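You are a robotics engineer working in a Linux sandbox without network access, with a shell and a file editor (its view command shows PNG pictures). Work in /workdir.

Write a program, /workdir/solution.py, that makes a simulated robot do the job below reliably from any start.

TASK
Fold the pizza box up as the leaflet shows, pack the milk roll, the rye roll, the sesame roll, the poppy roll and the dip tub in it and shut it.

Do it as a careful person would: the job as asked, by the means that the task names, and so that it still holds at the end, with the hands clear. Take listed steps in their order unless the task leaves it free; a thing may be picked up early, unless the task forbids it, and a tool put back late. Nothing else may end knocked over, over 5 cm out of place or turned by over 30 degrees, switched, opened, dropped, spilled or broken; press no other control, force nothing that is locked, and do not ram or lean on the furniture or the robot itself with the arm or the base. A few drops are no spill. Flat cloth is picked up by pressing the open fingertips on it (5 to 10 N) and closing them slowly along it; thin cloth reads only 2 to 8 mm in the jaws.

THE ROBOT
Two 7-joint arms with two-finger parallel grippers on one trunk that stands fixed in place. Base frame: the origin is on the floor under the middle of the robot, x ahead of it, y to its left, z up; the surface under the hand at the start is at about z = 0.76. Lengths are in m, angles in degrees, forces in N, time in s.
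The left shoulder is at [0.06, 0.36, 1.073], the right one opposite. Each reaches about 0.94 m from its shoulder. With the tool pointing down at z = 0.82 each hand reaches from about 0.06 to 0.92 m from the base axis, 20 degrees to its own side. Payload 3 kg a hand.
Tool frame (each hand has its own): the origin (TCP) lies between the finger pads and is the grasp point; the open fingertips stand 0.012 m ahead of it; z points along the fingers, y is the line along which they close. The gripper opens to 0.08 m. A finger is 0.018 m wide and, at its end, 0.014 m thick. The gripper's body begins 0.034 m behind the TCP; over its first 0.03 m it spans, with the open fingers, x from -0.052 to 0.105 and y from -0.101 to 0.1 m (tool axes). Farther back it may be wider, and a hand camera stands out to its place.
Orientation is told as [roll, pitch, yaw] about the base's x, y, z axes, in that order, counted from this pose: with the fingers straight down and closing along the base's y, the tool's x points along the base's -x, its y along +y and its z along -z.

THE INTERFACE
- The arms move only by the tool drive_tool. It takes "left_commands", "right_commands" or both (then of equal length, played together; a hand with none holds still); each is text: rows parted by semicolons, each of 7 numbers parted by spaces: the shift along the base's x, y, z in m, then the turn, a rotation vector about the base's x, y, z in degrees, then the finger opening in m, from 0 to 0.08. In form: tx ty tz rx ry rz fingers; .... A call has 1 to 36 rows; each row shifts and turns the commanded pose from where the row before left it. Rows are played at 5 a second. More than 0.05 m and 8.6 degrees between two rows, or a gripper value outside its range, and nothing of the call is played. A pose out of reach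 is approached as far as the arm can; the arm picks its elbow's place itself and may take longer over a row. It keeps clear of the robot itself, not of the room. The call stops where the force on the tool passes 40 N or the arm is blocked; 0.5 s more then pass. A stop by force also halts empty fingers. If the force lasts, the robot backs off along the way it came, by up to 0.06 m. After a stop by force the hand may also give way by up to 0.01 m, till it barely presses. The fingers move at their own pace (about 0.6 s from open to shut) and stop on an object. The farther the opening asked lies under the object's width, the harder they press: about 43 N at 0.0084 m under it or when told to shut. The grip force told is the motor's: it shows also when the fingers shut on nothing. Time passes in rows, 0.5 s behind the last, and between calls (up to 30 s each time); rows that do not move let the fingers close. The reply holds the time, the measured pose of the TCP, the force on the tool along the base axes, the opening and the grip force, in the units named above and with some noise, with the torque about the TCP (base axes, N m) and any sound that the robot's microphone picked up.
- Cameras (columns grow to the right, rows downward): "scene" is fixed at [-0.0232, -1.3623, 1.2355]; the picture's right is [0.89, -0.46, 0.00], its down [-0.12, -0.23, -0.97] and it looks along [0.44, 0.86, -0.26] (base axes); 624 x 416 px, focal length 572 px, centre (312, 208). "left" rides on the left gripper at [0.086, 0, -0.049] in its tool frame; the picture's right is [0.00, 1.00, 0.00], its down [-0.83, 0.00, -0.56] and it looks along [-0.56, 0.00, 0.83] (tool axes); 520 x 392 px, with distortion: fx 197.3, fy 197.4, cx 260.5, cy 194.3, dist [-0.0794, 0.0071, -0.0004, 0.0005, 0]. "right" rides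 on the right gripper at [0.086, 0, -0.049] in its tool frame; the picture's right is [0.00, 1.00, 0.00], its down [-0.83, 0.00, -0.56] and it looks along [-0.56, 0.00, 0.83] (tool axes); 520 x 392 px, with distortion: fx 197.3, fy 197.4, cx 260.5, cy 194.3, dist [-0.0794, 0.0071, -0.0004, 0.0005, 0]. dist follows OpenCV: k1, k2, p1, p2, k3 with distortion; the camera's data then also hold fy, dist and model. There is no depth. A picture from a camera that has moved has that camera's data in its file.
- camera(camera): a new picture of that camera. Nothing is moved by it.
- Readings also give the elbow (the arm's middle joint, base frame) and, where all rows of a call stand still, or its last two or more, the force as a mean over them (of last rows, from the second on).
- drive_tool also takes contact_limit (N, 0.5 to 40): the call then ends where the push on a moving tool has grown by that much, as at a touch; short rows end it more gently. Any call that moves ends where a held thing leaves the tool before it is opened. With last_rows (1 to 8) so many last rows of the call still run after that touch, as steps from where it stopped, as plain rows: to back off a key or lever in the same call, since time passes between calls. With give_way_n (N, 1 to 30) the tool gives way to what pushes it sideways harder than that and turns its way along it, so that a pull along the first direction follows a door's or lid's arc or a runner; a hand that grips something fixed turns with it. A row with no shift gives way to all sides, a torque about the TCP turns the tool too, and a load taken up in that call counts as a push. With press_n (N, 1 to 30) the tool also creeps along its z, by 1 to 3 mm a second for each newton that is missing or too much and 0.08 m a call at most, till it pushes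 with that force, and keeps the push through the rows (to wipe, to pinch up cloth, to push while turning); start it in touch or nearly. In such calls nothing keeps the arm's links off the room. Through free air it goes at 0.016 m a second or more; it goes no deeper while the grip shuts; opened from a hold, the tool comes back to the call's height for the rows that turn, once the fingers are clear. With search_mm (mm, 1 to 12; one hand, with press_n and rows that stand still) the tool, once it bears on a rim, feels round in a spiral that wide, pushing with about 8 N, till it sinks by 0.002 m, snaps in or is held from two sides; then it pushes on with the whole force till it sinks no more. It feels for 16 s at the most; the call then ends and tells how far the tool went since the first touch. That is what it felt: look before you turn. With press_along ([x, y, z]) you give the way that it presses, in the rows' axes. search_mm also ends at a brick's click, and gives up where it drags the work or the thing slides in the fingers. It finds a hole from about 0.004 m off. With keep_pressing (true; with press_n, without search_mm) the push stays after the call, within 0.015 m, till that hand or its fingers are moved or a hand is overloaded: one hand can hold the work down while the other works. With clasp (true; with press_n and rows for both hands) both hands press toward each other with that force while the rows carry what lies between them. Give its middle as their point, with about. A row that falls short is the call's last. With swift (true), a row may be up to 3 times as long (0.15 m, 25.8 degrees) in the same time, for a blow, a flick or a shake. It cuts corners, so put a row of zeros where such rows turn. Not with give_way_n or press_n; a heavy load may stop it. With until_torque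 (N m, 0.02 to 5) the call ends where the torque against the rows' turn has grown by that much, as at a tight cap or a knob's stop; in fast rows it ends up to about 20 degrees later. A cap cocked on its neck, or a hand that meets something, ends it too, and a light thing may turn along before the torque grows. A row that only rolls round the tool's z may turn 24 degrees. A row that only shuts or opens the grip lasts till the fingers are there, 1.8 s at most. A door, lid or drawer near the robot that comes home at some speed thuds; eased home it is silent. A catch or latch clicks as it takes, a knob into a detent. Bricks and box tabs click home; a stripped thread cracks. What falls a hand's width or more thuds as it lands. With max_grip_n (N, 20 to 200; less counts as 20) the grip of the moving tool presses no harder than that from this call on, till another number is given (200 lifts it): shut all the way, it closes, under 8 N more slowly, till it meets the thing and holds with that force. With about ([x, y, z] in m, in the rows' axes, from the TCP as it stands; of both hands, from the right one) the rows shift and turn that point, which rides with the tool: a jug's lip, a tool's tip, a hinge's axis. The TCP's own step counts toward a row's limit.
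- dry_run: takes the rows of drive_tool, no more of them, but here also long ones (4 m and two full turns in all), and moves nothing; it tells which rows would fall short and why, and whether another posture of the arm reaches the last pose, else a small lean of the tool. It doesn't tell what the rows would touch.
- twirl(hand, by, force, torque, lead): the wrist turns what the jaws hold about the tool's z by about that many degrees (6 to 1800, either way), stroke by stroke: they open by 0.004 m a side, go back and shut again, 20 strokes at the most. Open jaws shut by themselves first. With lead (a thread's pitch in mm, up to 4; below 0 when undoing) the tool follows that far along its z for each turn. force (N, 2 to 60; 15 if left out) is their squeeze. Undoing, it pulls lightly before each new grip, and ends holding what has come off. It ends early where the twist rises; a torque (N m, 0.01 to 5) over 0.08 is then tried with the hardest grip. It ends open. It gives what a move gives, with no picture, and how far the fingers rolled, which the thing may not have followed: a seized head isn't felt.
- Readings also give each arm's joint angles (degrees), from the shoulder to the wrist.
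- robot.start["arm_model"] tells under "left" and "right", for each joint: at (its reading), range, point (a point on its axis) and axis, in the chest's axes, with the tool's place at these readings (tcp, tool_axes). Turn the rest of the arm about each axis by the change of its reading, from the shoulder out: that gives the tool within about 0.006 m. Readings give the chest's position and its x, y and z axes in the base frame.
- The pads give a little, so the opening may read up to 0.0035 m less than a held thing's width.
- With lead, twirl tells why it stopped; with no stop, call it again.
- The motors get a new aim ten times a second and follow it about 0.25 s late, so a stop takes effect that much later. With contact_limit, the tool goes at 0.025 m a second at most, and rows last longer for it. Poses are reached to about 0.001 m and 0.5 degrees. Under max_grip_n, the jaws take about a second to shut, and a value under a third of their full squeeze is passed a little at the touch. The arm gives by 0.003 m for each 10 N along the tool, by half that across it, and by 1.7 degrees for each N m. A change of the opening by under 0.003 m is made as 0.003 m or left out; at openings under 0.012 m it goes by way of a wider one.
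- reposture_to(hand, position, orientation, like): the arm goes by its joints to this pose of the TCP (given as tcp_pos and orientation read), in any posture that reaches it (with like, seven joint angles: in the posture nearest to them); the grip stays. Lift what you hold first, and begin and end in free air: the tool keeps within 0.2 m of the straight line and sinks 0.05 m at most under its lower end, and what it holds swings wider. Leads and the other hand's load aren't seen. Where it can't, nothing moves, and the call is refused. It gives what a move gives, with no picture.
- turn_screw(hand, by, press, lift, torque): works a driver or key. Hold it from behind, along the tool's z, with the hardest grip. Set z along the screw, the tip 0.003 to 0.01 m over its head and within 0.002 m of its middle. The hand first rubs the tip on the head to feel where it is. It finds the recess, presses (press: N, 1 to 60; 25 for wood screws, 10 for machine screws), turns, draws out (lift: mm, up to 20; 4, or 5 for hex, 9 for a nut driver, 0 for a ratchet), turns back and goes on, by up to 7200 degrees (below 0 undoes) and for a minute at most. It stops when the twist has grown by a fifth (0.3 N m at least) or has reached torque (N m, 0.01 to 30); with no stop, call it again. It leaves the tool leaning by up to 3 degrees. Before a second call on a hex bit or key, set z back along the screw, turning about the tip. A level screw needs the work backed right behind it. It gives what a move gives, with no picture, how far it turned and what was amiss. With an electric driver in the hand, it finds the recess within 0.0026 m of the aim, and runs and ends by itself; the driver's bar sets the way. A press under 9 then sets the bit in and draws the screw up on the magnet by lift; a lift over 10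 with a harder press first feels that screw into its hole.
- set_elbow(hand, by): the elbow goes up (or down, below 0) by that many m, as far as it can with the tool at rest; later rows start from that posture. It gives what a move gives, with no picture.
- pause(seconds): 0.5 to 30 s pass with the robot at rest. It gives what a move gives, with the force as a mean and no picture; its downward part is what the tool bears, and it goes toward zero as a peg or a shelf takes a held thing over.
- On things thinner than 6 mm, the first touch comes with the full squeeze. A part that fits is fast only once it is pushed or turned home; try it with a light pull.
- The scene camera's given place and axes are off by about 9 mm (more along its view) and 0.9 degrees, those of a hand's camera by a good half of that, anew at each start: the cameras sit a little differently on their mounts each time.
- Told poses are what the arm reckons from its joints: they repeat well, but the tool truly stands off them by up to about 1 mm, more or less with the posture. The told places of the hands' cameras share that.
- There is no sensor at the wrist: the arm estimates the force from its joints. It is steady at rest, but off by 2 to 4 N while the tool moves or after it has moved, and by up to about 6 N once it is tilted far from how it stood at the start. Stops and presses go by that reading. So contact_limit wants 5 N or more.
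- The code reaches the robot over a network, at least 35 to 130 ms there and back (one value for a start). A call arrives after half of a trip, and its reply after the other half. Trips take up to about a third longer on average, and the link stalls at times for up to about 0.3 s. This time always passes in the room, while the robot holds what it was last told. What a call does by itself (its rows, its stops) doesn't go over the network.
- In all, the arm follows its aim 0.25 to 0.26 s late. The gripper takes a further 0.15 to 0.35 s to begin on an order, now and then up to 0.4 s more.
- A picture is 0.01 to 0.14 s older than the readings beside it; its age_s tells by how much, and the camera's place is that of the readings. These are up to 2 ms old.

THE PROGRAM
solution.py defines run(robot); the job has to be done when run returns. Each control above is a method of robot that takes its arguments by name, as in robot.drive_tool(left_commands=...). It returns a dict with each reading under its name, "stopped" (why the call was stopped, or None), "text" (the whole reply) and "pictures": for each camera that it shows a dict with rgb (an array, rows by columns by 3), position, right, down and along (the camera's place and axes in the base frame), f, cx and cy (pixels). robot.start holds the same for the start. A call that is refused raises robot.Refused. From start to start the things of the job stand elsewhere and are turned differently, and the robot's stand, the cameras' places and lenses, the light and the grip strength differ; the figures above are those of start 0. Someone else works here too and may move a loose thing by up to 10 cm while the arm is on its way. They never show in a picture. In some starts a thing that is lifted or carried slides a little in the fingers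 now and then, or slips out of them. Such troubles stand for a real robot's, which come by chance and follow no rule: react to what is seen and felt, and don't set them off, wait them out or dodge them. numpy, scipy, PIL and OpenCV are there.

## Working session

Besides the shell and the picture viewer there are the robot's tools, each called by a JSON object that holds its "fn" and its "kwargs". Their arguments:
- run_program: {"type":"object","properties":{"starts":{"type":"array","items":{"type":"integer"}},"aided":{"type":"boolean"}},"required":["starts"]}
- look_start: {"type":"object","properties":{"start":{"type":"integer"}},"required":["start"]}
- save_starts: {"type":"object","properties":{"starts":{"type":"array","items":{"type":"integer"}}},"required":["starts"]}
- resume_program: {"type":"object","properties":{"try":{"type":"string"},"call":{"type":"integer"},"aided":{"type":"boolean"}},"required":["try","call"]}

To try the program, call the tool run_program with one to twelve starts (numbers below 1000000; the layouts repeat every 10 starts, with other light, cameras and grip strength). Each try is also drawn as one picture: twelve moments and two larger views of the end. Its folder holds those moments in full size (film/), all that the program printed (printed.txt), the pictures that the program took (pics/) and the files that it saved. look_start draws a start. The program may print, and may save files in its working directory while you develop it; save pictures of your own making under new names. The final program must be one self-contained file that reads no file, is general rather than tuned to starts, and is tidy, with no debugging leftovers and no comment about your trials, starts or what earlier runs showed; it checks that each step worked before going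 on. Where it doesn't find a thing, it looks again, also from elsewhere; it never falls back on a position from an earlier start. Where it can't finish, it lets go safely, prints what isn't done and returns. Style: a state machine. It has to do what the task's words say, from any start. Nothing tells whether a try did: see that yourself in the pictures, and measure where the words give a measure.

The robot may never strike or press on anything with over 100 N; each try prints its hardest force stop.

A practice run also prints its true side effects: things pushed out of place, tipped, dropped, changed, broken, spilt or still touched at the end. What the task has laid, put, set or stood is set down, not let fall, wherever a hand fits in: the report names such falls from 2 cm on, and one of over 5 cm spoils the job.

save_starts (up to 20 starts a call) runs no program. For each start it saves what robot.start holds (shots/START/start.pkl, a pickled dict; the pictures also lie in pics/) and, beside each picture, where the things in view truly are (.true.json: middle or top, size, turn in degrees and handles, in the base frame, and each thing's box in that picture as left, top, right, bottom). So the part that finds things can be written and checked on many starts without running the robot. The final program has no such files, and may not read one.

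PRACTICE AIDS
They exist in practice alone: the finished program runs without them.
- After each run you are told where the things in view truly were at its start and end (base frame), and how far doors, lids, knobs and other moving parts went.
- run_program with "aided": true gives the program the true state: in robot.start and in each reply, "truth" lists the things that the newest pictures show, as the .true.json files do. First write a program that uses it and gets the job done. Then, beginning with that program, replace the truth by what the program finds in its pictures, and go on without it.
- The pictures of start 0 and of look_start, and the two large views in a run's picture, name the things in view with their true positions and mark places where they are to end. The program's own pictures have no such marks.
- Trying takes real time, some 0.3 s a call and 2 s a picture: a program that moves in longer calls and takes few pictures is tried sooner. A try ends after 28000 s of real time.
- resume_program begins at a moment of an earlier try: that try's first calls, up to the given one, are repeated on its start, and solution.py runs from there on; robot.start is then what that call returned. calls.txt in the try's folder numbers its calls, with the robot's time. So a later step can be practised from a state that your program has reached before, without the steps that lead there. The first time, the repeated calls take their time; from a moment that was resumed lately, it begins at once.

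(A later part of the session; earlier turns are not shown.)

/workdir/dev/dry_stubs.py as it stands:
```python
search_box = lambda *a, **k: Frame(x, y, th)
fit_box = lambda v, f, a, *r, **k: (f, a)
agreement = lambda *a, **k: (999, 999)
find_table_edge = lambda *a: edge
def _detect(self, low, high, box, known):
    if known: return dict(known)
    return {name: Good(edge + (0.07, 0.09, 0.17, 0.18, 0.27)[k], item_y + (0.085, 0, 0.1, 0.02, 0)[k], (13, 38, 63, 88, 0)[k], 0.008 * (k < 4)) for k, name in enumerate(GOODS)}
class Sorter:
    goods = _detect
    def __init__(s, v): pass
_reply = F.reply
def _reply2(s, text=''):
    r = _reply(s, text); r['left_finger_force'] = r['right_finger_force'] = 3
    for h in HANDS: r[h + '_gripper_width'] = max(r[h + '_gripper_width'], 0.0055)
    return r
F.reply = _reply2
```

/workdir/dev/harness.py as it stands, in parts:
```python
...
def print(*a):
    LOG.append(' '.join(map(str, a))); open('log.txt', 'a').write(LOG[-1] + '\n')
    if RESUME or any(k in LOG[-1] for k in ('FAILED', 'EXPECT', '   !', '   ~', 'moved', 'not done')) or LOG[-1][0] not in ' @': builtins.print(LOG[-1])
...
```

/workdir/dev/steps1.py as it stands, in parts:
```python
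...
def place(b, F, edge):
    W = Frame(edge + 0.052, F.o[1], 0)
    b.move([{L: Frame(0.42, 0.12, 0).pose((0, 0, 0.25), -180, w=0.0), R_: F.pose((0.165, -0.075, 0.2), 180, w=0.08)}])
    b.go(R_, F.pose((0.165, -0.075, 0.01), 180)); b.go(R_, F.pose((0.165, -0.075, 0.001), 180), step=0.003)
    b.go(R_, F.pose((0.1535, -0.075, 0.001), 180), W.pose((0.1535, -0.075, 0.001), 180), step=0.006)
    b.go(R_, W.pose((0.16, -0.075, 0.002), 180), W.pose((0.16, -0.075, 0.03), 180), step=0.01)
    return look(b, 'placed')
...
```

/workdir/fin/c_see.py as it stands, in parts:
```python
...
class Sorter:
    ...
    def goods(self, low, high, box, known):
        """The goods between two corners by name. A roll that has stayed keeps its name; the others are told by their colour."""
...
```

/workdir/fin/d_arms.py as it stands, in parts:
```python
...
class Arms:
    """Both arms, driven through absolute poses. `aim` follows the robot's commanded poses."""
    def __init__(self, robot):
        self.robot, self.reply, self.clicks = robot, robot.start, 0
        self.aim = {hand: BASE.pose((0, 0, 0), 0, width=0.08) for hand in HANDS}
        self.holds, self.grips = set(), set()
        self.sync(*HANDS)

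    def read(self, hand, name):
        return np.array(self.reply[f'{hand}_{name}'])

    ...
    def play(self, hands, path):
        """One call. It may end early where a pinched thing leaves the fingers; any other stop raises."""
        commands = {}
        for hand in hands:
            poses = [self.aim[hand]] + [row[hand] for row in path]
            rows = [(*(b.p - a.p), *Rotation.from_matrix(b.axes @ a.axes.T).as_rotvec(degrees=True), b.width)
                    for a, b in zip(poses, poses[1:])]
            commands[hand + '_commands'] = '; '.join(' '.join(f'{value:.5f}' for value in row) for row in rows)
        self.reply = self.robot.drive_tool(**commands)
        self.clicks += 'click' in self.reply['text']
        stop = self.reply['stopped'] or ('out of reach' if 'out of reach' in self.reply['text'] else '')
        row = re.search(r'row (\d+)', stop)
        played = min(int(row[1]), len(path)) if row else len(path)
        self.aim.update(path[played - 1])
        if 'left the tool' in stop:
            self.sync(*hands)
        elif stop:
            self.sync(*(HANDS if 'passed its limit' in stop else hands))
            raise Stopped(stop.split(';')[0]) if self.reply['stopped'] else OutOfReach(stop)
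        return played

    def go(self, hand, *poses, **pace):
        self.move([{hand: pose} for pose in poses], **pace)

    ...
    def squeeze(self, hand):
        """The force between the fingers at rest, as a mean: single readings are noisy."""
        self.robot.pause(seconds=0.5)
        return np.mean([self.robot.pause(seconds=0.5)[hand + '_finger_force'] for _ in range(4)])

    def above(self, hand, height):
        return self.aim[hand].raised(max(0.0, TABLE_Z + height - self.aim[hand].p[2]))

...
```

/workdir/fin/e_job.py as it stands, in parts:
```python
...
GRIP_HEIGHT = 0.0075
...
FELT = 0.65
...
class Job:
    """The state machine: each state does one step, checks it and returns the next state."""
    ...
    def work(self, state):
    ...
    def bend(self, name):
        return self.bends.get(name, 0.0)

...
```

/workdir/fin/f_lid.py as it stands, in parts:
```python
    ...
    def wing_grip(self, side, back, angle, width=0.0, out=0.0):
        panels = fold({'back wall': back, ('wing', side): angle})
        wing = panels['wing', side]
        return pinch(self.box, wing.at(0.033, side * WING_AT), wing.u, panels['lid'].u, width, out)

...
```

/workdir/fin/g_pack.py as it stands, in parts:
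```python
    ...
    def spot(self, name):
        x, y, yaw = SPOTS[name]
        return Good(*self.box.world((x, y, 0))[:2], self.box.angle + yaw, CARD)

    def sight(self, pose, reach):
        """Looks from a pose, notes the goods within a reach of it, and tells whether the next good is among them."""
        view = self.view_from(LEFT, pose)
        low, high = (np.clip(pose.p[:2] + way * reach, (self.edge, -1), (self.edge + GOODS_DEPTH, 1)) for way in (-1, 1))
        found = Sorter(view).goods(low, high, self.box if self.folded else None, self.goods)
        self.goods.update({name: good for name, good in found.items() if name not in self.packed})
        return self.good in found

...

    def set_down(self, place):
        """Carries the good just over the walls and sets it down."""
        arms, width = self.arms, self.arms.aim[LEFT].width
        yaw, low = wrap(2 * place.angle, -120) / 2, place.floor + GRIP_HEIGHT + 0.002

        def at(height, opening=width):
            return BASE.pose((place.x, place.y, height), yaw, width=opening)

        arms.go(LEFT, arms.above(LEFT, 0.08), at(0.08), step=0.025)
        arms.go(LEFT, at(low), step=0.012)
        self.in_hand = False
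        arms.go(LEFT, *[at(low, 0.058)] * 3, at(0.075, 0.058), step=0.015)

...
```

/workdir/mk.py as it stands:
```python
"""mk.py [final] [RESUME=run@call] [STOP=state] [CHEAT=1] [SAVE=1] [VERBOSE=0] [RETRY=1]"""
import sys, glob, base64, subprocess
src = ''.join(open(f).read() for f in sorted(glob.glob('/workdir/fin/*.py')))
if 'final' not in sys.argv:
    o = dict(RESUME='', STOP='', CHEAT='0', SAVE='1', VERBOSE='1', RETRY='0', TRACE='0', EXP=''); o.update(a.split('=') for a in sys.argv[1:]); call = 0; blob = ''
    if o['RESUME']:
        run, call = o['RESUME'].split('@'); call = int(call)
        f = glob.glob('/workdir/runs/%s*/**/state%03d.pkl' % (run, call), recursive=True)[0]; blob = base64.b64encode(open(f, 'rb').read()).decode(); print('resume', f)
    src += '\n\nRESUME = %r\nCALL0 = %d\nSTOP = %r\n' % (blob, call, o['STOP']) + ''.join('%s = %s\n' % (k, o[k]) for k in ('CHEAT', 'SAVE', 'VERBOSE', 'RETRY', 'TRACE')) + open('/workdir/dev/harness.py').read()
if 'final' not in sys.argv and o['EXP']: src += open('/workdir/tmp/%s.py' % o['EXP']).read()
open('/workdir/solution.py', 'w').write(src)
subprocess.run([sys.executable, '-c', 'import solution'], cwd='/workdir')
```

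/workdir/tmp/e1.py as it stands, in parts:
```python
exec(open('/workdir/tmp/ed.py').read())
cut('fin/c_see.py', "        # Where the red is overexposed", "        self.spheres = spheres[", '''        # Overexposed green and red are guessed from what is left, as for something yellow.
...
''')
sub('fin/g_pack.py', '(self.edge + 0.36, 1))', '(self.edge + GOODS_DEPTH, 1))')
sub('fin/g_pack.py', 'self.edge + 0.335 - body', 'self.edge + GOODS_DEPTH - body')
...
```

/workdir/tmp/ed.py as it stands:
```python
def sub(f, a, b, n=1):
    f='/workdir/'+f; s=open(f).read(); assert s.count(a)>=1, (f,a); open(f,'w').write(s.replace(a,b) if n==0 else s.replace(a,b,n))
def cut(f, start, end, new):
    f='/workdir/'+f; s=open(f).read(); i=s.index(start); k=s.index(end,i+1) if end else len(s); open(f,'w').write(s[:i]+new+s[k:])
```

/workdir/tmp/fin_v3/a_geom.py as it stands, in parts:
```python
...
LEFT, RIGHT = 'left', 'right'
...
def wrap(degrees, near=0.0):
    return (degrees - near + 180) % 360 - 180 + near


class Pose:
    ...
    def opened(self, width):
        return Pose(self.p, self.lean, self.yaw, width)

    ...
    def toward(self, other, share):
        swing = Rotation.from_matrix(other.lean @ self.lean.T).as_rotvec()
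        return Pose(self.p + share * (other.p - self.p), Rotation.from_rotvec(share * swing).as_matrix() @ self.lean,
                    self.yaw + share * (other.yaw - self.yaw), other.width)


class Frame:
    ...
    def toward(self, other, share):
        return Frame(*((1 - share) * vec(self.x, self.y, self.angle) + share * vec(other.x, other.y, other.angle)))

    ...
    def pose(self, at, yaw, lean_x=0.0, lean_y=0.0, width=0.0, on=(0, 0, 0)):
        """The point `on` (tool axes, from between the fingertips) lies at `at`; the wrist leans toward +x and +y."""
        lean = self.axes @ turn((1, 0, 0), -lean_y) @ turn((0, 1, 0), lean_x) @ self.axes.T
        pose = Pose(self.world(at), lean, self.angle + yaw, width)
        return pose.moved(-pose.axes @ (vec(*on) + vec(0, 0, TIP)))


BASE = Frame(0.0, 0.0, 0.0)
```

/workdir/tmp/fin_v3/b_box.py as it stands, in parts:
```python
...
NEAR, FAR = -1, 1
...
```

{"fn": "resume_program", "kwargs": {"try": "124_start3026", "call": 238, "aided": true}}

```text
start 3026: the program crashed; ended at 520 s after 0 calls; force stops 0; side effects: roll box right dust is still touched; roll box left dust is still touched; picture: runs/130_start3026/film.png
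truly, at the start (base frame, m): pizza box middle [0.552, -0.188, 0.761], turned 150.0 degrees; milk roll middle [0.435, 0.242, 0.782], turned -88.0 degrees; pizza box inside top [0.551, -0.189, 0.763], turned 150.0 degrees; rye roll middle [0.439, 0.158, 0.781], turned -63.0 degrees; sesame roll middle [0.521, 0.245, 0.781], turned -38.0 degrees; poppy roll middle [0.525, 0.162, 0.781], turned -13.0 degrees; dip tub middle [0.625, 0.14, 0.773], turned -90.0 degrees; pizza box front wall middle [0.613, -0.08, 0.761], turned to -0.0 degrees (shut 90.0, open 0.0); pizza box left side middle [0.655, -0.246, 0.761], turned to 0.0 degrees (shut 90.0, open 0.0); pizza box wall top middle [0.628, -0.054, 0.761], turned to -0.0 degrees (shut 90.0, open 0.0); pizza box left front ear middle [0.715, -0.139, 0.761], turned to -0.0 degrees (shut 90.0, open 0.0); pizza box inner wall middle [0.642, -0.029, 0.761], turned to -0.0 degrees (shut 90.0, open 0.0); pizza box right side middle [0.449, -0.129, 0.761], turned to 0.0 degrees (shut 90.0, open 0.0); pizza box right front ear middle [0.51, -0.023, 0.761], turned to -0.0 degrees (shut 90.0, open 0.0); pizza box back wall middle [0.491, -0.295, 0.761], turned to -0.0 degrees (shut 90.0, open 0.0); pizza box left back ear middle [0.594, -0.352, 0.761], turned to 0.0 degrees (shut 90.0, open 0.0)
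truly, at the end (base frame, m): pizza box middle [0.6, -0.152, 0.763], turned 89.0 degrees; pizza box inside top [0.598, -0.152, 0.765], turned 89.0 degrees; sesame roll middle [0.521, 0.245, 0.781], turned -38.0 degrees; poppy roll middle [0.525, 0.162, 0.781], turned -13.0 degrees; dip tub middle [0.625, 0.14, 0.773], turned -90.0 degrees; pizza box left lid wing middle [0.372, -0.252, 0.833], turned to 45.0 degrees (shut 90.0, open 0.0); pizza box right lid wing middle [0.374, -0.048, 0.836], turned to 42.9 degrees (shut 90.0, open 0.0); pizza box lid middle [0.37, -0.15, 0.82], turned to 0.8 degrees (shut 90.0, open 0.0); pizza box lid flap middle [0.28, -0.149, 0.878], turned to 49.6 degrees (shut 90.0, open 0.0); pizza box left back ear middle [0.504, -0.213, 0.788], turned to 85.4 degrees (shut 90.0, open 0.0); pizza box right back ear middle [0.507, -0.088, 0.791], turned to 87.9 degrees (shut 90.0, open 0.0); pizza box back wall middle [0.479, -0.15, 0.773], turned to 22.7 degrees (shut 90.0, open 0.0); pizza box left side middle [0.599, -0.244, 0.788], turned to 90.2 degrees (shut 90.0, open 0.0); pizza box right side middle [0.601, -0.06, 0.791], turned to 88.8 degrees (shut 90.0, open 0.0); bread board middle [0.48, 0.202, 0.764], turned -88.0 degrees; pizza box left front ear middle [0.692, -0.216, 0.788], turned to 89.6 degrees (shut 90.0, open 0.0)
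truly, parts that move: pizza box front wall turns from 90 (shut) to 0 (open) degrees: -0 at the start, -0 to 90.5 on the way, 89.5 at the end; pizza box left side turns from 90 (shut) to 0 (open) degrees: 0 at the start, 0 to 91.2 on the way, 90.2 at the end; pizza box wall top turns from 90 (shut) to 0 (open) degrees: -0 at the start, -0 to 81.9 on the way, 81.9 at the end; pizza box left front ear turns from 90 (shut) to 0 (open) degrees: -0 at the start, -0 to 90 on the way, 89.6 at the end; pizza box inner wall turns from 90 (shut) to 0 (open) degrees: -0 at the start, -0 to 113.3 on the way, 97.2 at the end; pizza box right side turns from 90 (shut) to 0 (open) degrees: 0 at the start, 0 to 88.9 on the way, 88.8 at the end; pizza box right front ear turns from 90 (shut) to 0 (open) degrees: -0 at the start, -0 to -0 on the way, -0 at the end; pizza box back wall turns from 90 (shut) to 0 (open) degrees: -0 at the start, -0 to 86.7 on the way, 22.7 at the end
Traceback (most recent call last):
  File "solution.py", line 1722, in run
    if 'exp' in globals(): job.state = 'exp'; return exp(job)
                                                     ~~~^^^^^
  File "solution.py", line 1735, in exp
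    job.work(job.square_wings)
    ~~~~~~~~^^^^^^^^^^^^^^^^^^
  File "solution.py", line 805, in work
    state, troubled = state(), False
                      ~~~~~^^
  File "solution.py", line 1696, in state
    def state(self): return self.step(getattr(Job, name))
                            ~~~~~~~~~^^^^^^^^^^^^^^^^^^^^
  File "solution.py", line 1686, in step
    pickle.dump({'state': self.state, 'job': {k: v for k, v in vars(self).items() if k not in ('robot', 'arms', 'box', 'goods')}, 'goods': {k: (g.x, g.y, g.angle, g.floor) for k, g in self.goods.items()}, 'grips': self.arms.grips, 'box': self.box and (self.box.x, self.box.y, self.box.angle),
    ~~~~~~~~~~~^^^^^^^^^^^^^^^^^^^^^^^^^^^^^^^^^^^^^^^^^^^^^^^^^^^^^^^^^^^^^^^^^^^^^^^^^^^^^^^^^^^^^^^^^^^^^^^^^^^^^^^^^^^^^^^^^^^^^^^^^^^^^^^^^^^^^^^^^^^^^^^^^^^^^^^^^^^^^^^^^^^^^^^^^^^^^^^^^^^^^^^^^^^^^^^^^^^^^^^^^^^^^^^^^^^^^^^^^^^^^^^^^^^^^^^^^^^^^^^^^^^^^^^^^^^^^^^^^^^^^^^^^^^^^^^^^^^^^
AttributeError: Can't get local object 'exp.<locals>.faulty'
```

```bash
cd /workdir && cat > tmp/x62.py <<'EOF'


def exp(job):
    real, skipped = Job.squeeze_wing, []
    def faulty(self, hand):
        if hand == RIGHT and not skipped:
            skipped.append(1)
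            job.arms.go(RIGHT, job.wing_grip(FAR, job.bend('back wall'), 92, 0.07, 0.08))
            return
        real(self, hand)
    Job.squeeze_wing = faulty
    job.work(job.square_wings)
EOF
python mk.py RESUME=124_start3026@238 EXP=x62 VERBOSE=0 RETRY=1 STOP=find_good
```

```text
resume /workdir/runs/124_start3026/state238.pkl
```

{"fn": "resume_program", "kwargs": {"try": "124_start3026", "call": 238, "aided": true}}

```text
start 3026: the program ran to its end; ended at 761 s after 96 calls; force stops 3, the hardest at 40 N; side effects: none; picture: runs/131_start3026/film.png
truly, at the start (base frame, m): pizza box middle [0.552, -0.188, 0.761], turned 150.0 degrees; milk roll middle [0.435, 0.242, 0.782], turned -88.0 degrees; pizza box inside top [0.551, -0.189, 0.763], turned 150.0 degrees; rye roll middle [0.439, 0.158, 0.781], turned -63.0 degrees; sesame roll middle [0.521, 0.245, 0.781], turned -38.0 degrees; poppy roll middle [0.525, 0.162, 0.781], turned -13.0 degrees; dip tub middle [0.625, 0.14, 0.773], turned -90.0 degrees; pizza box front wall middle [0.613, -0.08, 0.761], turned to -0.0 degrees (shut 90.0, open 0.0); pizza box left side middle [0.655, -0.246, 0.761], turned to 0.0 degrees (shut 90.0, open 0.0); pizza box wall top middle [0.628, -0.054, 0.761], turned to -0.0 degrees (shut 90.0, open 0.0); pizza box left front ear middle [0.715, -0.139, 0.761], turned to -0.0 degrees (shut 90.0, open 0.0); pizza box inner wall middle [0.642, -0.029, 0.761], turned to -0.0 degrees (shut 90.0, open 0.0); pizza box right side middle [0.449, -0.129, 0.761], turned to 0.0 degrees (shut 90.0, open 0.0); pizza box right front ear middle [0.51, -0.023, 0.761], turned to -0.0 degrees (shut 90.0, open 0.0); pizza box back wall middle [0.491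, -0.295, 0.761], turned to -0.0 degrees (shut 90.0, open 0.0); pizza box left back ear middle [0.594, -0.352, 0.761], turned to 0.0 degrees (shut 90.0, open 0.0)
truly, at the end (base frame, m): pizza box middle [0.501, -0.106, 0.761], turned -180.0 degrees; milk roll middle [0.435, 0.242, 0.782], turned -88.0 degrees; pizza box inside top [0.501, -0.107, 0.763], turned -180.0 degrees; rye roll middle [0.439, 0.158, 0.781], turned -63.0 degrees; sesame roll middle [0.521, 0.245, 0.781], turned -38.0 degrees; poppy roll middle [0.525, 0.162, 0.781], turned -13.0 degrees; dip tub middle [0.625, 0.14, 0.773], turned -90.0 degrees; pizza box lid flap middle [0.501, -0.434, 0.859], turned to 49.2 degrees (shut 90.0, open 0.0); pizza box lid middle [0.501, -0.339, 0.809], turned to -2.3 degrees (shut 90.0, open 0.0); pizza box wall top middle [0.5, -0.012, 0.815], turned to 81.9 degrees (shut 90.0, open 0.0); pizza box right lid wing middle [0.415, -0.336, 0.83], turned to 91.7 degrees (shut 90.0, open 0.0); pizza box left lid wing middle [0.587, -0.335, 0.83], turned to 92.3 degrees (shut 90.0, open 0.0); pizza box inner wall middle [0.5, -0.016, 0.789], turned to 97.2 degrees (shut 90.0, open 0.0); pizza box front wall middle [0.5, -0.009, 0.788], turned to 89.5 degrees (shut 90.0, open 0.0); pizza box right side middle [0.409, -0.106, 0.788], turned to 89.8 degrees (shut 90.0, open 0.0); pizza box left side middle [0.592, -0.105, 0.788], turned to 90.3 degrees (shut 90.0, open 0.0)
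truly, parts that move: pizza box front wall turns from 90 (shut) to 0 (open) degrees: -0 at the start, -0 to 89.5 on the way, 89.5 at the end; pizza box left side turns from 90 (shut) to 0 (open) degrees: 0 at the start, 0 to 90.4 on the way, 90.3 at the end; pizza box wall top turns from 90 (shut) to 0 (open) degrees: -0 at the start, -0 to 81.9 on the way, 81.9 at the end; pizza box left front ear turns from 90 (shut) to 0 (open) degrees: -0 at the start, -0 to -0 on the way, -0 at the end; pizza box inner wall turns from 90 (shut) to 0 (open) degrees: -0 at the start, -0 to 97.3 on the way, 97.2 at the end; pizza box right side turns from 90 (shut) to 0 (open) degrees: 0 at the start, 0 to 89.8 on the way, 89.8 at the end; pizza box right front ear turns from 90 (shut) to 0 (open) degrees: -0 at the start, -0 to -0 on the way, -0 at the end; pizza box back wall turns from 90 (shut) to 0 (open) degrees: -0 at the start, -0 to 23.6 on the way, 20.7 at the end
@238 square_wings
   ! 251 square_wings stopped in row 3 (right hand): the force on the tool passed its limit at 40 N (the reading
square_wings: stopped in row 3 (right hand): the force on the tool passed its limit at 40 N (the readings are from after the stop) (hand on the other arm)
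   ! 252 square_wings stopped in row 5 (right hand): the force on the tool passed its limit at 40 N (the reading
turn_back: stopped in row 5 (right hand): the force on the tool passed its limit at 40 N (the readings are from after the stop)
   ! 253 square_wings stopped in row 5 (right hand): the force on the tool passed its limit at 40 N (the reading
turn_back: stopped in row 5 (right hand): the force on the tool passed its limit at 40 N (the readings are from after the stop)
   look 260 (0.604 -0.141 -89.8) err -1.5 0.6 0.5 331/350 | bw 21/22
@260 turn_back
   look 265 (0.604 -0.141 -89.8) err -1.5 0.5 0.4 321/341 | bw 21/22
   look 277 (0.501 -0.105 0.2) err 0.1 1.4 0.3 408/420 | bw 21/? flap 52/49 wn 88/86 wf 47/44
@277 wings
@294 square_wings
@317 turn_back
   look 322 (0.609 -0.151 -90.0) err -1.5 0.6 0.2 357/364 | bw 20/21 flap 52/49 wn 96/92 wf 100/92
   look 334 (0.501 -0.106 0.2) err -0.1 1.8 0.0 422/440 | bw 18/? flap 52/49 wn 93/92 wf 93/92
@334 find_good
```

```bash
cd /workdir; grep -l "stayed behind" runs/*/log.txt | tr '\n' ' '; echo; grep -H "   ~" runs/0[89]*/log.txt runs/1*/log.txt | cut -c1-140 | head -20; echo; grep -H "left the tool" runs/0[89]*/log.txt runs/1*/log.txt | grep -v " grasp \| inner_wall \| square_wings \| exp " | cut -c1-150 | head -30; echo; grep -h "lies" runs/099*/log.txt runs/11[0-5]*/log.txt runs/124*/log.txt | sed 's/.*lies//' | python -c "
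import sys,re,numpy as np
v=np.array([[float(x) for x in re.findall(r'-?\d+\.?',l)][:3] for l in sys.stdin]); print(len(v), np.abs(v).max(0), np.percentile(np.hypot(v[:,0],v[:,1]),[50,90,99]))"
```

```text
runs/082_start24/log.txt runs/082_start27/log.txt runs/082_start29/log.txt runs/089_start1031/log.txt runs/089_start1034/log.txt runs/089_start1036/log.txt runs/089_start21/log.txt 
runs/092_start1046/log.txt:   ~ 41 heard: thud, thud, thud

runs/089_start1035/log.txt:   ! 396 stow stopped in row 4 (left hand): the held thing left the tool; the commanded pose is now the 
runs/099_start1054/log.txt:   ! 311 stow stopped in row 6 (left hand): the held thing left the tool; the commanded pose is now the 
runs/099_start1054/log.txt:   ! 409 stow stopped in row 5 (left hand): the held thing left the tool; the commanded pose is now the 
runs/099_start1056/log.txt:   ! 287 stow stopped in row 1 (left hand): the held thing left the tool; the commanded pose is now the 
runs/115_start3067/log.txt:   ! 412 stow stopped in row 9 (left hand): the held thing left the tool; the commanded pose is now the 

169 [25. 83.  0.] [ 1.41421356  3.         86.68333173]
```

```bash
cd /workdir && python mk.py final && python dev/dry.py 0123456789 2>&1 | tail -30 | cut -c1-200; python -m pyflakes solution.py 2>&1 | head; wc -l solution.py; md5sum solution.py; cp solution.py tmp/solution_v5.py; rm -rf tmp/fin_v5; cp -r fin tmp/fin_v5
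```

```text
time 792.200000000027
== layout 4
inner_wall   | gap=-3(hand/hand inner_wall+48)
lock_tabs    | gap=7(hand/hand look+8<lock_tabs+23)
time 792.600000000027
== layout 5
inner_wall   | gap=-3(hand/hand inner_wall+48)
lock_tabs    | gap=7(hand/hand look+8<lock_tabs+23)
flap         | ml=8(j4 flap+13)
time 781.6000000000248
== layout 6
inner_wall   | gap=-3(hand/hand inner_wall+48)
lock_tabs    | gap=7(hand/hand look+8<lock_tabs+23)
flap         | ml=8(j4 flap+13)
time 794.6000000000271
== layout 7
inner_wall   | gap=-3(hand/hand inner_wall+48)
lock_tabs    | gap=7(hand/hand look+8<lock_tabs+23)
flap         | ml=8(j4 flap+13)
time 790.8000000000267
== layout 8
inner_wall   | gap=-3(hand/hand inner_wall+48)
lock_tabs    | gap=7(hand/hand look+8<lock_tabs+23)
flap         | ml=8(j4 flap+13)
time 781.4000000000245
== layout 9
inner_wall   | gap=-3(hand/hand inner_wall+48)
lock_tabs    | gap=7(hand/hand look+8<lock_tabs+23)
flap         | ml=8(j4 flap+13)
time 791.6000000000269
python3.13: No module named pyflakes
1598 solution.py
e1b1104b10acec2c584be22cdcfce8d8  solution.py
```

```bash
cd /workdir && grep -H "lies" runs/099*/log.txt runs/11[0-5]*/log.txt runs/124*/log.txt | python -c "
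import sys,re,numpy as np
for l in sys.stdin:
    v=[float(x) for x in re.findall(r'-?\d+\.?',l.split('lies')[1])][:2]
    if np.hypot(*v)>5: print(l.strip())"; echo; grep -B3 -A8 "! 311 stow" runs/099_start1054/log.txt | cut -c1-160; grep -B3 -A8 "! 412 stow" runs/115_start3067/log.txt | cut -c1-160; sed -n '1,/@.* start_far/p' runs/092_start1046/log.txt | cut -c1-150 | tail -12
```

```text
runs/115_start3053/log.txt:   see 347 poppy roll None lies [-25. -83.] tilt 0
runs/115_start3053/log.txt:   see 350 poppy roll [-0.  0.] yaw -2 floor 0.003/0.003 lies [-25. -83.] tilt 0
runs/115_start3053/log.txt:   see 352 poppy roll [-0.  0.] yaw -2 floor 0.003/0.003 lies [-25. -83.] tilt 0
runs/115_start3053/log.txt:   see 355 poppy roll None lies [-25. -83.] tilt 0
runs/115_start3053/log.txt:   see 357 poppy roll [-2.  0.] yaw 39 floor 0.003/0.003 lies [-25. -83.] tilt 0

   see 299 rye roll [0. 1.] yaw -3 floor 0.008/0.008 
   feel 50.5 51.9/4.8 51.9/4.7 51.9/5.0 51.9/4.7 51.9/4.9 51.9/4.7 = 4.83
@306 stow
   ! 311 stow stopped in row 6 (left hand): the held thing left the tool; the commanded pose is now the 
@313 grasp
   see 315 rye roll [0. 1.] yaw 0 floor 0.003/0.003 lies [2. 1.] tilt 0
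@315 find_good
@316 grasp
   see 318 sesame roll [-0.  2.] yaw 3 floor 0.008/0.008 
   see 321 sesame roll [-0.  2.] yaw -1 floor 0.008/0.008 
   feel 50.5 50.1/0.0 50.1/0.1 50.1/0.0 50.1/0.0 50.1/0.0 50.1/0.0 = 0.00
   feel 48.9 50.1/0.0 50.1/0.0 50.1/0.0 50.1/0.0 50.1/0.1 50.1/0.0 = 0.03
   see 401 dip tub [-1.  1.] yaw -17 floor 0.000/0.000 
   feel 50.5 52.1/21.1 52.1/20.9 52.1/21.2 52.1/21.0 52.1/21.4 52.1/21.1 = 21.18
@408 stow
   ! 412 stow stopped in row 9 (left hand): the held thing left the tool; the commanded pose is now the 
@415 grasp
   moved dip tub [ 83. 137.] 0.0 hand z 0.125
   see 417 dip tub None 
@417 find_good
   see 420 dip tub None 
   see 422 dip tub [-1. -1.] yaw -25 floor 0.000/0.000 
@422 grasp
   see 424 dip tub [-1. -1.] yaw -25 floor 0.000/0.000 
   look 60 (0.197 -0.395 162.0) err -54.0 -300.9 -162.0 0/68 | 
place_blank: the box does not look as it should
   ! refused 63 place_blank reposture_to right it found no way there; nothing moved [[12.2, -22.3, 8.7, 135.5, 3.6, 66.6, 18.8], [-119.3, 47.6, 121.8,
   look 64 (0.197 -0.395 162.0) err -54.0 -300.9 -162.0 0/69 | 
place_blank: the box does not look as it should
   ! refused 67 place_blank reposture_to right it found no way there; nothing moved [[12.2, -22.3, 8.7, 135.5, 3.6, 66.6, 18.8], [-119.4, 47.4, 121.8,
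   look 68 (0.197 -0.395 162.0) err -54.0 -300.9 -162.0 0/69 | 
place_blank: the box does not look as it should
   ! refused 71 place_blank reposture_to right it found no way there; nothing moved [[12.2, -22.3, 8.7, 135.5, 3.6, 66.6, 18.8], [-119.6, 47.7, 122.0,
   look 72 (0.197 -0.395 162.0) err -54.0 -300.9 -162.0 0/68 | 
place_blank: the box does not look as it should
Not done: folding the box, packing the milk roll, packing the rye roll, packing the sesame roll, packing the poppy roll, packing the dip tub, shutting
```

```bash
cd /workdir && sed -n '/@399\|@39[0-9]/,$p' runs/115_start3067/log.txt | cut -c1-170 | head -40; sed -n '407,418p' runs/115_start3067/calls.txt; python mk.py RESUME=115_start3067@415 VERBOSE=0 RETRY=1 STOP=grasp
```

```text
@393 grasp
   see 395 poppy roll [-1.  0.] yaw -4 floor 0.003/0.003 lies [-0.  0.] tilt 0
@395 find_good
@396 grasp
   see 398 dip tub [-1.  0.] yaw -17 floor 0.000/0.000 
   see 401 dip tub [-1.  1.] yaw -17 floor 0.000/0.000 
   feel 50.5 52.1/21.1 52.1/20.9 52.1/21.2 52.1/21.0 52.1/21.4 52.1/21.1 = 21.18
@408 stow
   ! 412 stow stopped in row 9 (left hand): the held thing left the tool; the commanded pose is now the 
@415 grasp
   moved dip tub [ 83. 137.] 0.0 hand z 0.125
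   see 417 dip tub None 
@417 find_good
   see 420 dip tub None 
   see 422 dip tub [-1. -1.] yaw -25 floor 0.000/0.000 
@422 grasp
   see 424 dip tub [-1. -1.] yaw -25 floor 0.000/0.000 
   see 427 dip tub [-0. -1.] yaw -21 floor 0.000/0.000 
   feel 50.5 51.7/17.7 51.7/17.9 51.7/18.3 51.7/18.1 51.7/17.7 51.7/17.8 = 17.98
@434 stow
@440 grasp
   see 442 dip tub [ 0. -1.] yaw 0 floor 0.003/0.003 lies [-3.  0.] tilt 0
@442 find_good
@442 raise_lid
   look 447 (0.510 -0.105 0.0) err -2.0 -0.3 -0.5 258/304 | bw 22/? lid -1/-2
@453 tuck_flap
@462 press_lid
   look 471 (0.515 -0.105 -0.3) err -1.8 -0.3 0.3 334/380 | bw 87/? lid 90/93
407 772.4 s pause
408 773.5 s pause
409 775.1 s drive_tool
410 776.1 s drive_tool
411 776.2 s camera
412 778.5 s drive_tool
413 780.1 s drive_tool
414 781.9 s drive_tool
415 784.5 s drive_tool
416 787.2 s drive_tool
417 787.3 s camera
418 788.2 s drive_tool
resume /workdir/runs/115_start3067/state415.pkl
```

{"fn": "resume_program", "kwargs": {"try": "115_start3067", "call": 415, "aided": true}}

```text
start 3067: the program ran to its end; ended at 785 s after 0 calls; force stops 0; side effects: none; picture: runs/132_start3067/film.png
truly, at the start (base frame, m): pizza box middle [0.586, -0.151, 0.761], turned -171.0 degrees; milk roll middle [0.487, 0.222, 0.782], turned -90.0 degrees; pizza box inside top [0.587, -0.153, 0.763], turned -171.0 degrees; rye roll middle [0.487, 0.138, 0.781], turned -65.0 degrees; sesame roll middle [0.573, 0.222, 0.781], turned -40.0 degrees; poppy roll middle [0.573, 0.138, 0.781], turned -15.0 degrees; dip tub middle [0.667, 0.129, 0.773], turned -85.0 degrees; pizza box leaflet middle [0.819, 0.258, 0.893], turned -80.0 degrees; bread board middle [0.53, 0.18, 0.764], turned -90.0 degrees; pizza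 box back wall middle [0.606, -0.273, 0.761], turned to -0.0 degrees (shut 90.0, open 0.0); pizza box right side middle [0.47, -0.17, 0.761], turned to 0.0 degrees (shut 90.0, open 0.0); pizza box right back ear middle [0.49, -0.291, 0.761], turned to 0.0 degrees (shut 90.0, open 0.0); pizza box left side middle [0.703, -0.132, 0.761], turned to 0.0 degrees (shut 90.0, open 0.0); pizza box front wall middle [0.566, -0.029, 0.761], turned to -0.0 degrees (shut 90.0, open 0.0); pizza box left back ear middle [0.723, -0.253, 0.761], turned to 0.0 degrees (shut 90.0, open 0.0); pizza box right front ear middle [0.45, -0.05, 0.761], turned to -0.0 degrees (shut 90.0, open 0.0)
truly, at the end (base frame, m): pizza box middle [0.509, -0.105, 0.761], turned 180.0 degrees; milk roll middle [0.452, -0.135, 0.777], turned -4.0 degrees; pizza box inside top [0.509, -0.107, 0.763], turned 180.0 degrees; rye roll middle [0.536, -0.163, 0.776], turned 178.0 degrees; sesame roll middle [0.563, -0.079, 0.776], turned -2.0 degrees; poppy roll middle [0.479, -0.053, 0.776], turned -90.0 degrees; dip tub middle [0.59, 0.031, 0.773], turned -77.0 degrees; pizza box wall top middle [0.51, -0.012, 0.815], turned to 87.3 degrees (shut 90.0, open 0.0); pizza box right side middle [0.417, -0.104, 0.788], turned to 89.9 degrees (shut 90.0, open 0.0); pizza box inner wall middle [0.51, -0.015, 0.789], turned to 92.0 degrees (shut 90.0, open 0.0); pizza box left side middle [0.6, -0.106, 0.788], turned to 90.3 degrees (shut 90.0, open 0.0); pizza box front wall middle [0.51, -0.008, 0.788], turned to 89.5 degrees (shut 90.0, open 0.0); pizza box right front ear middle [0.447, -0.011, 0.788], turned to 89.6 degrees (shut 90.0, open 0.0); pizza box right back ear middle [0.446, -0.2, 0.788], turned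 to 85.0 degrees (shut 90.0, open 0.0); pizza box left front ear middle [0.572, -0.012, 0.788], turned to 89.6 degrees (shut 90.0, open 0.0); pizza box lid flap middle [0.506, -0.43, 0.867], turned to 49.6 degrees (shut 90.0, open 0.0)
truly, parts that move: pizza box back wall turns from 90 (shut) to 0 (open) degrees: -0 at the start, -1.9 to 25.5 on the way, 22.9 at the end; pizza box right side turns from 90 (shut) to 0 (open) degrees: 0 at the start, 0 to 155.2 on the way, 89.9 at the end; pizza box right back ear turns from 90 (shut) to 0 (open) degrees: 0 at the start, -59.5 to 161.9 on the way, 85 at the end; pizza box left side turns from 90 (shut) to 0 (open) degrees: 0 at the start, -0.1 to 156.6 on the way, 90.3 at the end; pizza box front wall turns from 90 (shut) to 0 (open) degrees: -0 at the start, -0.4 to 90.5 on the way, 89.5 at the end; pizza box left back ear turns from 90 (shut) to 0 (open) degrees: 0 at the start, -55.3 to 161.8 on the way, 85.7 at the end; pizza box right front ear turns from 90 (shut) to 0 (open) degrees: -0 at the start, -52.7 to 163.4 on the way, 89.6 at the end; pizza box inner wall turns from 90 (shut) to 0 (open) degrees: -0 at the start, -0 to 110.3 on the way, 92 at the end
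@415 grasp
```

```bash
cd /workdir && python - <<'EOF'
exec(open('/workdir/tmp/ed.py').read())
sub('fin/d_arms.py','''        self.robot, self.reply, self.clicks = robot, robot.start, 0
''','''        self.robot, self.reply = robot, robot.start
        self.clicks = self.slips = 0
''')
sub('fin/d_arms.py','''        if 'left the tool' in stop:
''','''        if 'left the tool' in stop:
            self.slips += 1
''')
cut('fin/g_pack.py','    def set_down(self, place):',None,'''    def lies_below(self, reach):
        """Whether the good is seen lying under the hand and is no longer felt in it."""
        self.in_hand = not (self.sight(self.arms.aim[LEFT], reach) and self.arms.squeeze(LEFT) < FELT)
        return not self.in_hand

    def set_down(self, place):
        """Carries the good just over the walls and sets it down. If it has slipped out and lies there, the fingers stay up."""
        arms, width, slips = self.arms, self.arms.aim[LEFT].width, self.arms.slips
        yaw, low = wrap(2 * place.angle, -120) / 2, place.floor + GRIP_HEIGHT + 0.002

        def at(height, opening=width):
            return BASE.pose((place.x, place.y, height), yaw, width=opening)

        arms.go(LEFT, arms.above(LEFT, 0.08), at(0.08), step=0.025)
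        if arms.slips > slips:
            self.goods[self.good] = place
            if self.lies_below(0.07):
                return
        arms.go(LEFT, at(low), step=0.012)
        self.goods[self.good], self.in_hand = place, False
        arms.go(LEFT, *[at(low, 0.058)] * 3, at(0.075, 0.058), step=0.015)

    def stow(self):
        """Lifts the good and, unless it has stayed behind, sets it down at its spot. The next look tells whether it lies there."""
        self.arms.go(LEFT, self.arms.above(LEFT, 0.08), step=0.015)
        if not self.lies_below(0.012):
            self.set_down(self.spot(self.good))
        return self.grasp
''')
EOF
tail -32 fin/g_pack.py | head -8
cat > tmp/x63.py <<'EOF'


def exp(job):
    """Lets chosen goods go near the end of their carry, as a slip would."""
    arms, real, done = job.arms, Arms.go, set()
    SHORT = {'rye roll': 0.03, 'sesame roll': 0.022, 'poppy roll': 0.015}
    def go(self, hand, *poses, **pace):
        if job.state == 'stow' and pace.get('step') == 0.025 and job.good in SHORT and job.good not in done:
            done.add(job.good); a, b = poses
            near = a.toward(b, 1 - SHORT[job.good] / np.linalg.norm(b.p - a.p))
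            real(self, hand, a, near, near, *[near.opened(0.07)] * 4, *[near] * 4, b, **pace)
            self.slips += 1; print('   injected slip', job.good)
        else: real(self, hand, *poses, **pace)
    Arms.go = go
    job.work(job.stow)
EOF
grep -n "@.* stow" runs/124_start3075/log.txt; python mk.py RESUME=124_start3075@318 EXP=x63 VERBOSE=0 RETRY=1
```

```text
                return self.stow
            arms.wait(LEFT, JAWS)
        raise Failed(f'the fingers do not feel the {self.good}')

    def lies_below(self, reach):
        """Whether the good is seen lying under the hand and is no longer felt in it."""
        self.in_hand = not (self.sight(self.arms.aim[LEFT], reach) and self.arms.squeeze(LEFT) < FELT)
        return not self.in_hand
45:@297 stow
53:@318 stow
64:@354 stow
75:@390 stow
83:@411 stow
resume /workdir/runs/124_start3075/state318.pkl
```

{"fn": "resume_program", "kwargs": {"try": "124_start3075", "call": 318, "aided": true}}

```text
start 3075: the program ran to its end; ended at 934 s after 205 calls; force stops 9, the hardest at 56 N; side effects: none; picture: runs/133_start3075/film.png
truly, at the start (base frame, m): pizza box middle [0.717, -0.247, 0.761], turned -176.0 degrees; milk roll middle [0.582, 0.175, 0.782], turned -87.0 degrees; pizza box inside top [0.717, -0.248, 0.763], turned -176.0 degrees; rye roll middle [0.587, 0.092, 0.781], turned -62.0 degrees; sesame roll middle [0.668, 0.18, 0.781], turned -37.0 degrees; poppy roll middle [0.672, 0.096, 0.781], turned -12.0 degrees; dip tub middle [0.775, 0.09, 0.773], turned -90.0 degrees; pizza box right side middle [0.599, -0.256, 0.761], turned to 0.0 degrees (shut 90.0, open 0.0); pizza box right front ear middle [0.59, -0.133, 0.761], turned to -0.0 degrees (shut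 90.0, open 0.0); bread board middle [0.627, 0.136, 0.764], turned -87.0 degrees; pizza box front wall middle [0.707, -0.124, 0.761], turned to -0.0 degrees (shut 90.0, open 0.0); pizza box right back ear middle [0.608, -0.378, 0.761], turned to 0.0 degrees (shut 90.0, open 0.0); pizza box wall top middle [0.705, -0.094, 0.761], turned to -0.0 degrees (shut 90.0, open 0.0); pizza box inner wall middle [0.703, -0.065, 0.761], turned to -0.0 degrees (shut 90.0, open 0.0); pizza box back wall middle [0.726, -0.37, 0.761], turned to -0.0 degrees (shut 90.0, open 0.0); pizza box leaflet middle [0.93, 0.21, 0.893], turned -75.0 degrees
truly, at the end (base frame, m): pizza box middle [0.626, -0.112, 0.761], turned -176.0 degrees; milk roll middle [0.598, -0.143, 0.777], turned 0.0 degrees; pizza box inside top [0.626, -0.114, 0.763], turned -176.0 degrees; rye roll middle [0.667, -0.167, 0.776], turned 89.0 degrees; sesame roll middle [0.679, -0.061, 0.776], turned -2.0 degrees; poppy roll middle [0.672, 0.096, 0.781], turned -12.0 degrees; dip tub middle [0.775, 0.09, 0.773], turned -90.0 degrees; pizza box wall top middle [0.619, -0.019, 0.814], turned to 94.1 degrees (shut 90.0, open 0.0); pizza box left side middle [0.718, -0.106, 0.788], turned to 89.8 degrees (shut 90.0, open 0.0); pizza box inner wall middle [0.62, -0.023, 0.788], turned to 85.1 degrees (shut 90.0, open 0.0); pizza box front wall middle [0.619, -0.016, 0.788], turned to 89.5 degrees (shut 90.0, open 0.0); pizza box lid flap middle [0.65, -0.438, 0.861], turned to 49.4 degrees (shut 90.0, open 0.0); pizza box right lid wing middle [0.557, -0.347, 0.832], turned to 91.7 degrees (shut 90.0, open 0.0); pizza box lid middle [0.643, -0.344, 0.811], turned to -2.8 degrees (shut 90.0, open 0.0); pizza box left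 back ear middle [0.695, -0.202, 0.788], turned to 86.9 degrees (shut 90.0, open 0.0); pizza box left lid wing middle [0.729, -0.334, 0.832], turned to 91.6 degrees (shut 90.0, open 0.0)
truly, parts that move: pizza box right side turns from 90 (shut) to 0 (open) degrees: 0 at the start, 0 to 155.4 on the way, 89.8 at the end; pizza box right front ear turns from 90 (shut) to 0 (open) degrees: -0 at the start, -52.5 to 161.9 on the way, 89.6 at the end; pizza box front wall turns from 90 (shut) to 0 (open) degrees: -0 at the start, -0.3 to 90.5 on the way, 89.5 at the end; pizza box right back ear turns from 90 (shut) to 0 (open) degrees: 0 at the start, -60.1 to 163.1 on the way, 85.5 at the end; pizza box wall top turns from 90 (shut) to 0 (open) degrees: -0 at the start, -0 to 97 on the way, 94.1 at the end; pizza box inner wall turns from 90 (shut) to 0 (open) degrees: -0 at the start, -0 to 110.6 on the way, 85.1 at the end; pizza box back wall turns from 90 (shut) to 0 (open) degrees: -0 at the start, -0.1 to 25.3 on the way, 21.7 at the end; pizza box left side turns from 90 (shut) to 0 (open) degrees: 0 at the start, -0.1 to 156.2 on the way, 89.8 at the end
. 0.] yaw -3 floor 0.003/0.003 lies [ 0. 21.] tilt 0
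   see 464 sesame roll [0. 1.] yaw -7 floor 0.003/0.003 lies [ 0. 21.] tilt 0
   ! 465 grasp stopped in row 7 (left hand): the force on the tool passed its limit at 45 N (the readings
grasp: stopped in row 7 (left hand): the force on the tool passed its limit at 45 N (the readings are from after the stop)
   look 472 (0.621 -0.107 2.0) err -0.3 -0.3 -0.4 295/335 | bw 24/? flap 51/50 wn 96/92 wf 93/92
@472 find_good
@473 grasp
   see 475 sesame roll [ 1. -1.] yaw -3 floor 0.003/0.003 lies [ 0. 21.] tilt 0
   see 478 sesame roll [3. 0.] yaw -26 floor 0.003/0.003 lies [ 0. 21.] tilt 0
   ! 479 grasp stopped in row 7 (left hand): the force on the tool passed its limit at 50 N (the readings
grasp: stopped in row 7 (left hand): the force on the tool passed its limit at 50 N (the readings are from after the stop)
   look 486 (0.622 -0.108 3.0) err -0.2 -0.2 -0.7 328/374 | bw 20/? flap 52/50 wn 94/92 wf 93/92
@486 find_good
@487 grasp
   see 489 sesame roll [ 1. -0.] yaw -4 floor 0.003/0.003 lies [ 0. 20.] tilt 0
   see 492 sesame roll [3. 1.] yaw -15 floor 0.003/0.003 lies [ 0. 20.] tilt 0
   ! 493 grasp stopped in row 7 (left hand): the force on the tool passed its limit at 51 N (the readings
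grasp: stopped in row 7 (left hand): the force on the tool passed its limit at 51 N (the readings are from after the stop)
   look 500 (0.623 -0.110 3.0) err 0.7 0.2 -0.2 351/397 | bw 19/? flap 52/50 wn 93/92 wf 93/92
@500 find_good
@501 grasp
   see 503 sesame roll [ 1. -0.] yaw -4 floor 0.003/0.003 lies [ 1. 20.] tilt 0
   see 506 sesame roll [ 2. -0.] yaw -5 floor 0.003/0.003 lies [ 1. 20.] tilt 0
   ! 507 grasp stopped in row 7 (left hand): the force on the tool passed its limit at 51 N (the readings
grasp: stopped in row 7 (left hand): the force on the tool passed its limit at 51 N (the readings are from after the stop)
   look 514 (0.624 -0.111 4.0) err 0.2 -0.3 -0.5 364/411 | bw 19/? flap 52/49 wn 93/92 wf 93/92
@514 find_good
@515 grasp
   see 517 sesame roll [ 1. -1.] yaw -5 floor 0.003/0.003 lies [ 1. 20.] tilt 0
   see 520 sesame roll [-1.  0.] yaw -1 floor 0.003/0.003 lies [ 1. 20.] tilt 0
   ! 521 grasp stopped in row 7 (left hand): the force on the tool passed its limit at 53 N (the readings
grasp: stopped in row 7 (left hand): the force on the tool passed its limit at 53 N (the readings are from after the stop)
Not done: packing the sesame roll, packing the poppy roll, packing the dip tub, shutting the box
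```

```bash
cd /workdir && head -48 runs/133_start3075/log.txt | cut -c1-170; ls runs/133_start3075/pics | grep png | tail -60 | tr '\n' ' '
```

```text
@318 stow
   injected slip rye roll
   ! stayed behind 324 rye roll
   feel 50.5 50.5/0.0 50.5/0.1 50.5/0.1 50.5/0.0 50.5/0.0 50.5/0.1 = 0.05
@329 grasp
   see 331 rye roll [ 1. -0.] yaw -1 floor 0.003/0.003 lies [-6. 30.] tilt 0
   see 334 rye roll [-0.  1.] yaw 3 floor 0.003/0.003 lies [-6. 30.] tilt 0
   feel 50.5 50.5/0.1 50.5/0.0 50.5/0.1 50.5/0.1 50.5/0.1 50.5/0.1 = 0.10
   feel 48.9 49.0/1.5 49.0/1.9 49.0/1.4 49.0/1.6 49.0/2.1 49.0/1.7 = 1.70
@348 stow
@354 grasp
   see 356 rye roll [ 1. -0.] yaw 0 floor 0.003/0.003 lies [-1. -0.] tilt 0
@356 find_good
@357 grasp
   see 359 sesame roll [-0.  0.] yaw 3 floor 0.008/0.008 
   see 362 sesame roll [-1.  1.] yaw -4 floor 0.008/0.008 
   feel 50.5 49.9/0.0 49.9/0.1 49.9/0.1 49.9/0.1 49.9/0.0 49.9/0.0 = 0.05
   feel 48.9 49.0/0.3 49.0/0.1 49.0/0.8 49.0/0.2 49.0/0.1 49.0/0.1 = 0.30
   - 378 grasp stopped in row 4 (left hand): the held thing left the tool; the commanded pose is now the 
   feel 47.3 47.3/1.3 47.3/0.8 47.3/0.4 47.3/0.8 47.3/0.6 47.3/0.6 = 0.60
   - 386 grasp stopped in row 4 (left hand): the held thing left the tool; the commanded pose is now the 
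   feel 45.7 45.8/1.6 45.8/1.0 45.8/1.6 45.8/1.6 45.8/2.0 45.8/1.4 = 1.65
@392 stow
   injected slip sesame roll
   ! stayed behind 398 sesame roll
   feel 45.7 45.8/0.0 45.8/0.0 45.8/0.0 45.8/0.0 45.8/0.0 45.8/0.0 = 0.00
@403 grasp
   see 405 sesame roll [ 2. -0.] yaw -1 floor 0.003/0.003 lies [-0. 21.] tilt 0
   see 408 sesame roll [-0.  1.] yaw -9 floor 0.003/0.003 lies [-0. 21.] tilt 0
   ! 409 grasp stopped in row 7 (left hand): the force on the tool passed its limit at 54 N (the readings
grasp: stopped in row 7 (left hand): the force on the tool passed its limit at 54 N (the readings are from after the stop)
   look 416 (0.612 -0.105 0.0) err 0.2 -0.1 -0.4 274/314 | bw 24/? flap 52/50 wn 101/92 wf 93/92
@416 find_good
@417 grasp
   see 419 sesame roll [ 1. -0.] yaw -1 floor 0.003/0.003 lies [ 0. 21.] tilt 0
   see 422 sesame roll [-1.  0.] yaw -9 floor 0.003/0.003 lies [ 0. 21.] tilt 0
   ! 423 grasp stopped in row 7 (left hand): the force on the tool passed its limit at 50 N (the readings
grasp: stopped in row 7 (left hand): the force on the tool passed its limit at 50 N (the readings are from after the stop)
   look 430 (0.613 -0.106 0.0) err 0.6 -0.1 0.1 278/316 | bw 24/? flap 51/50 wn 97/92 wf 93/92
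@430 find_good
@431 grasp
   see 433 sesame roll [ 1. -1.] yaw -2 floor 0.003/0.003 lies [-0. 22.] tilt 0
   see 436 sesame roll [0. 0.] yaw -6 floor 0.003/0.003 lies [-0. 22.] tilt 0
   ! 437 grasp stopped in row 7 (left hand): the force on the tool passed its limit at 51 N (the readings
grasp: stopped in row 7 (left hand): the force on the tool passed its limit at 51 N (the readings are from after the stop)
   look 444 (0.616 -0.106 1.0) err -0.3 -0.0 -0.5 283/321 | bw 24/? flap 51/50 wn 96/92 wf 93/92
@444 find_good
@445 grasp
369_left.png 372_left.png 380_left.png 383_left.png 400_left.png 406_left.png 409_left.png 412_left.png 446_left.png 449_left.png 456_left.png 459_left.png 467_left.png 468_right.png 471_left.png 474_left.png 481_left.png 482_right.png 485_left.png 488_left.png 495_left.png 496_right.png 500_left.png 503_left.png 510_left.png 511_right.png 514_left.png 517_left.png 524_left.png 525_right.png 528_left.png 531_left.png 539_left.png 540_right.png 543_left.png 546_left.png 553_left.png 554_right.png 557_left.png 560_left.png 567_left.png 568_right.png 571_left.png 574_left.png 
```

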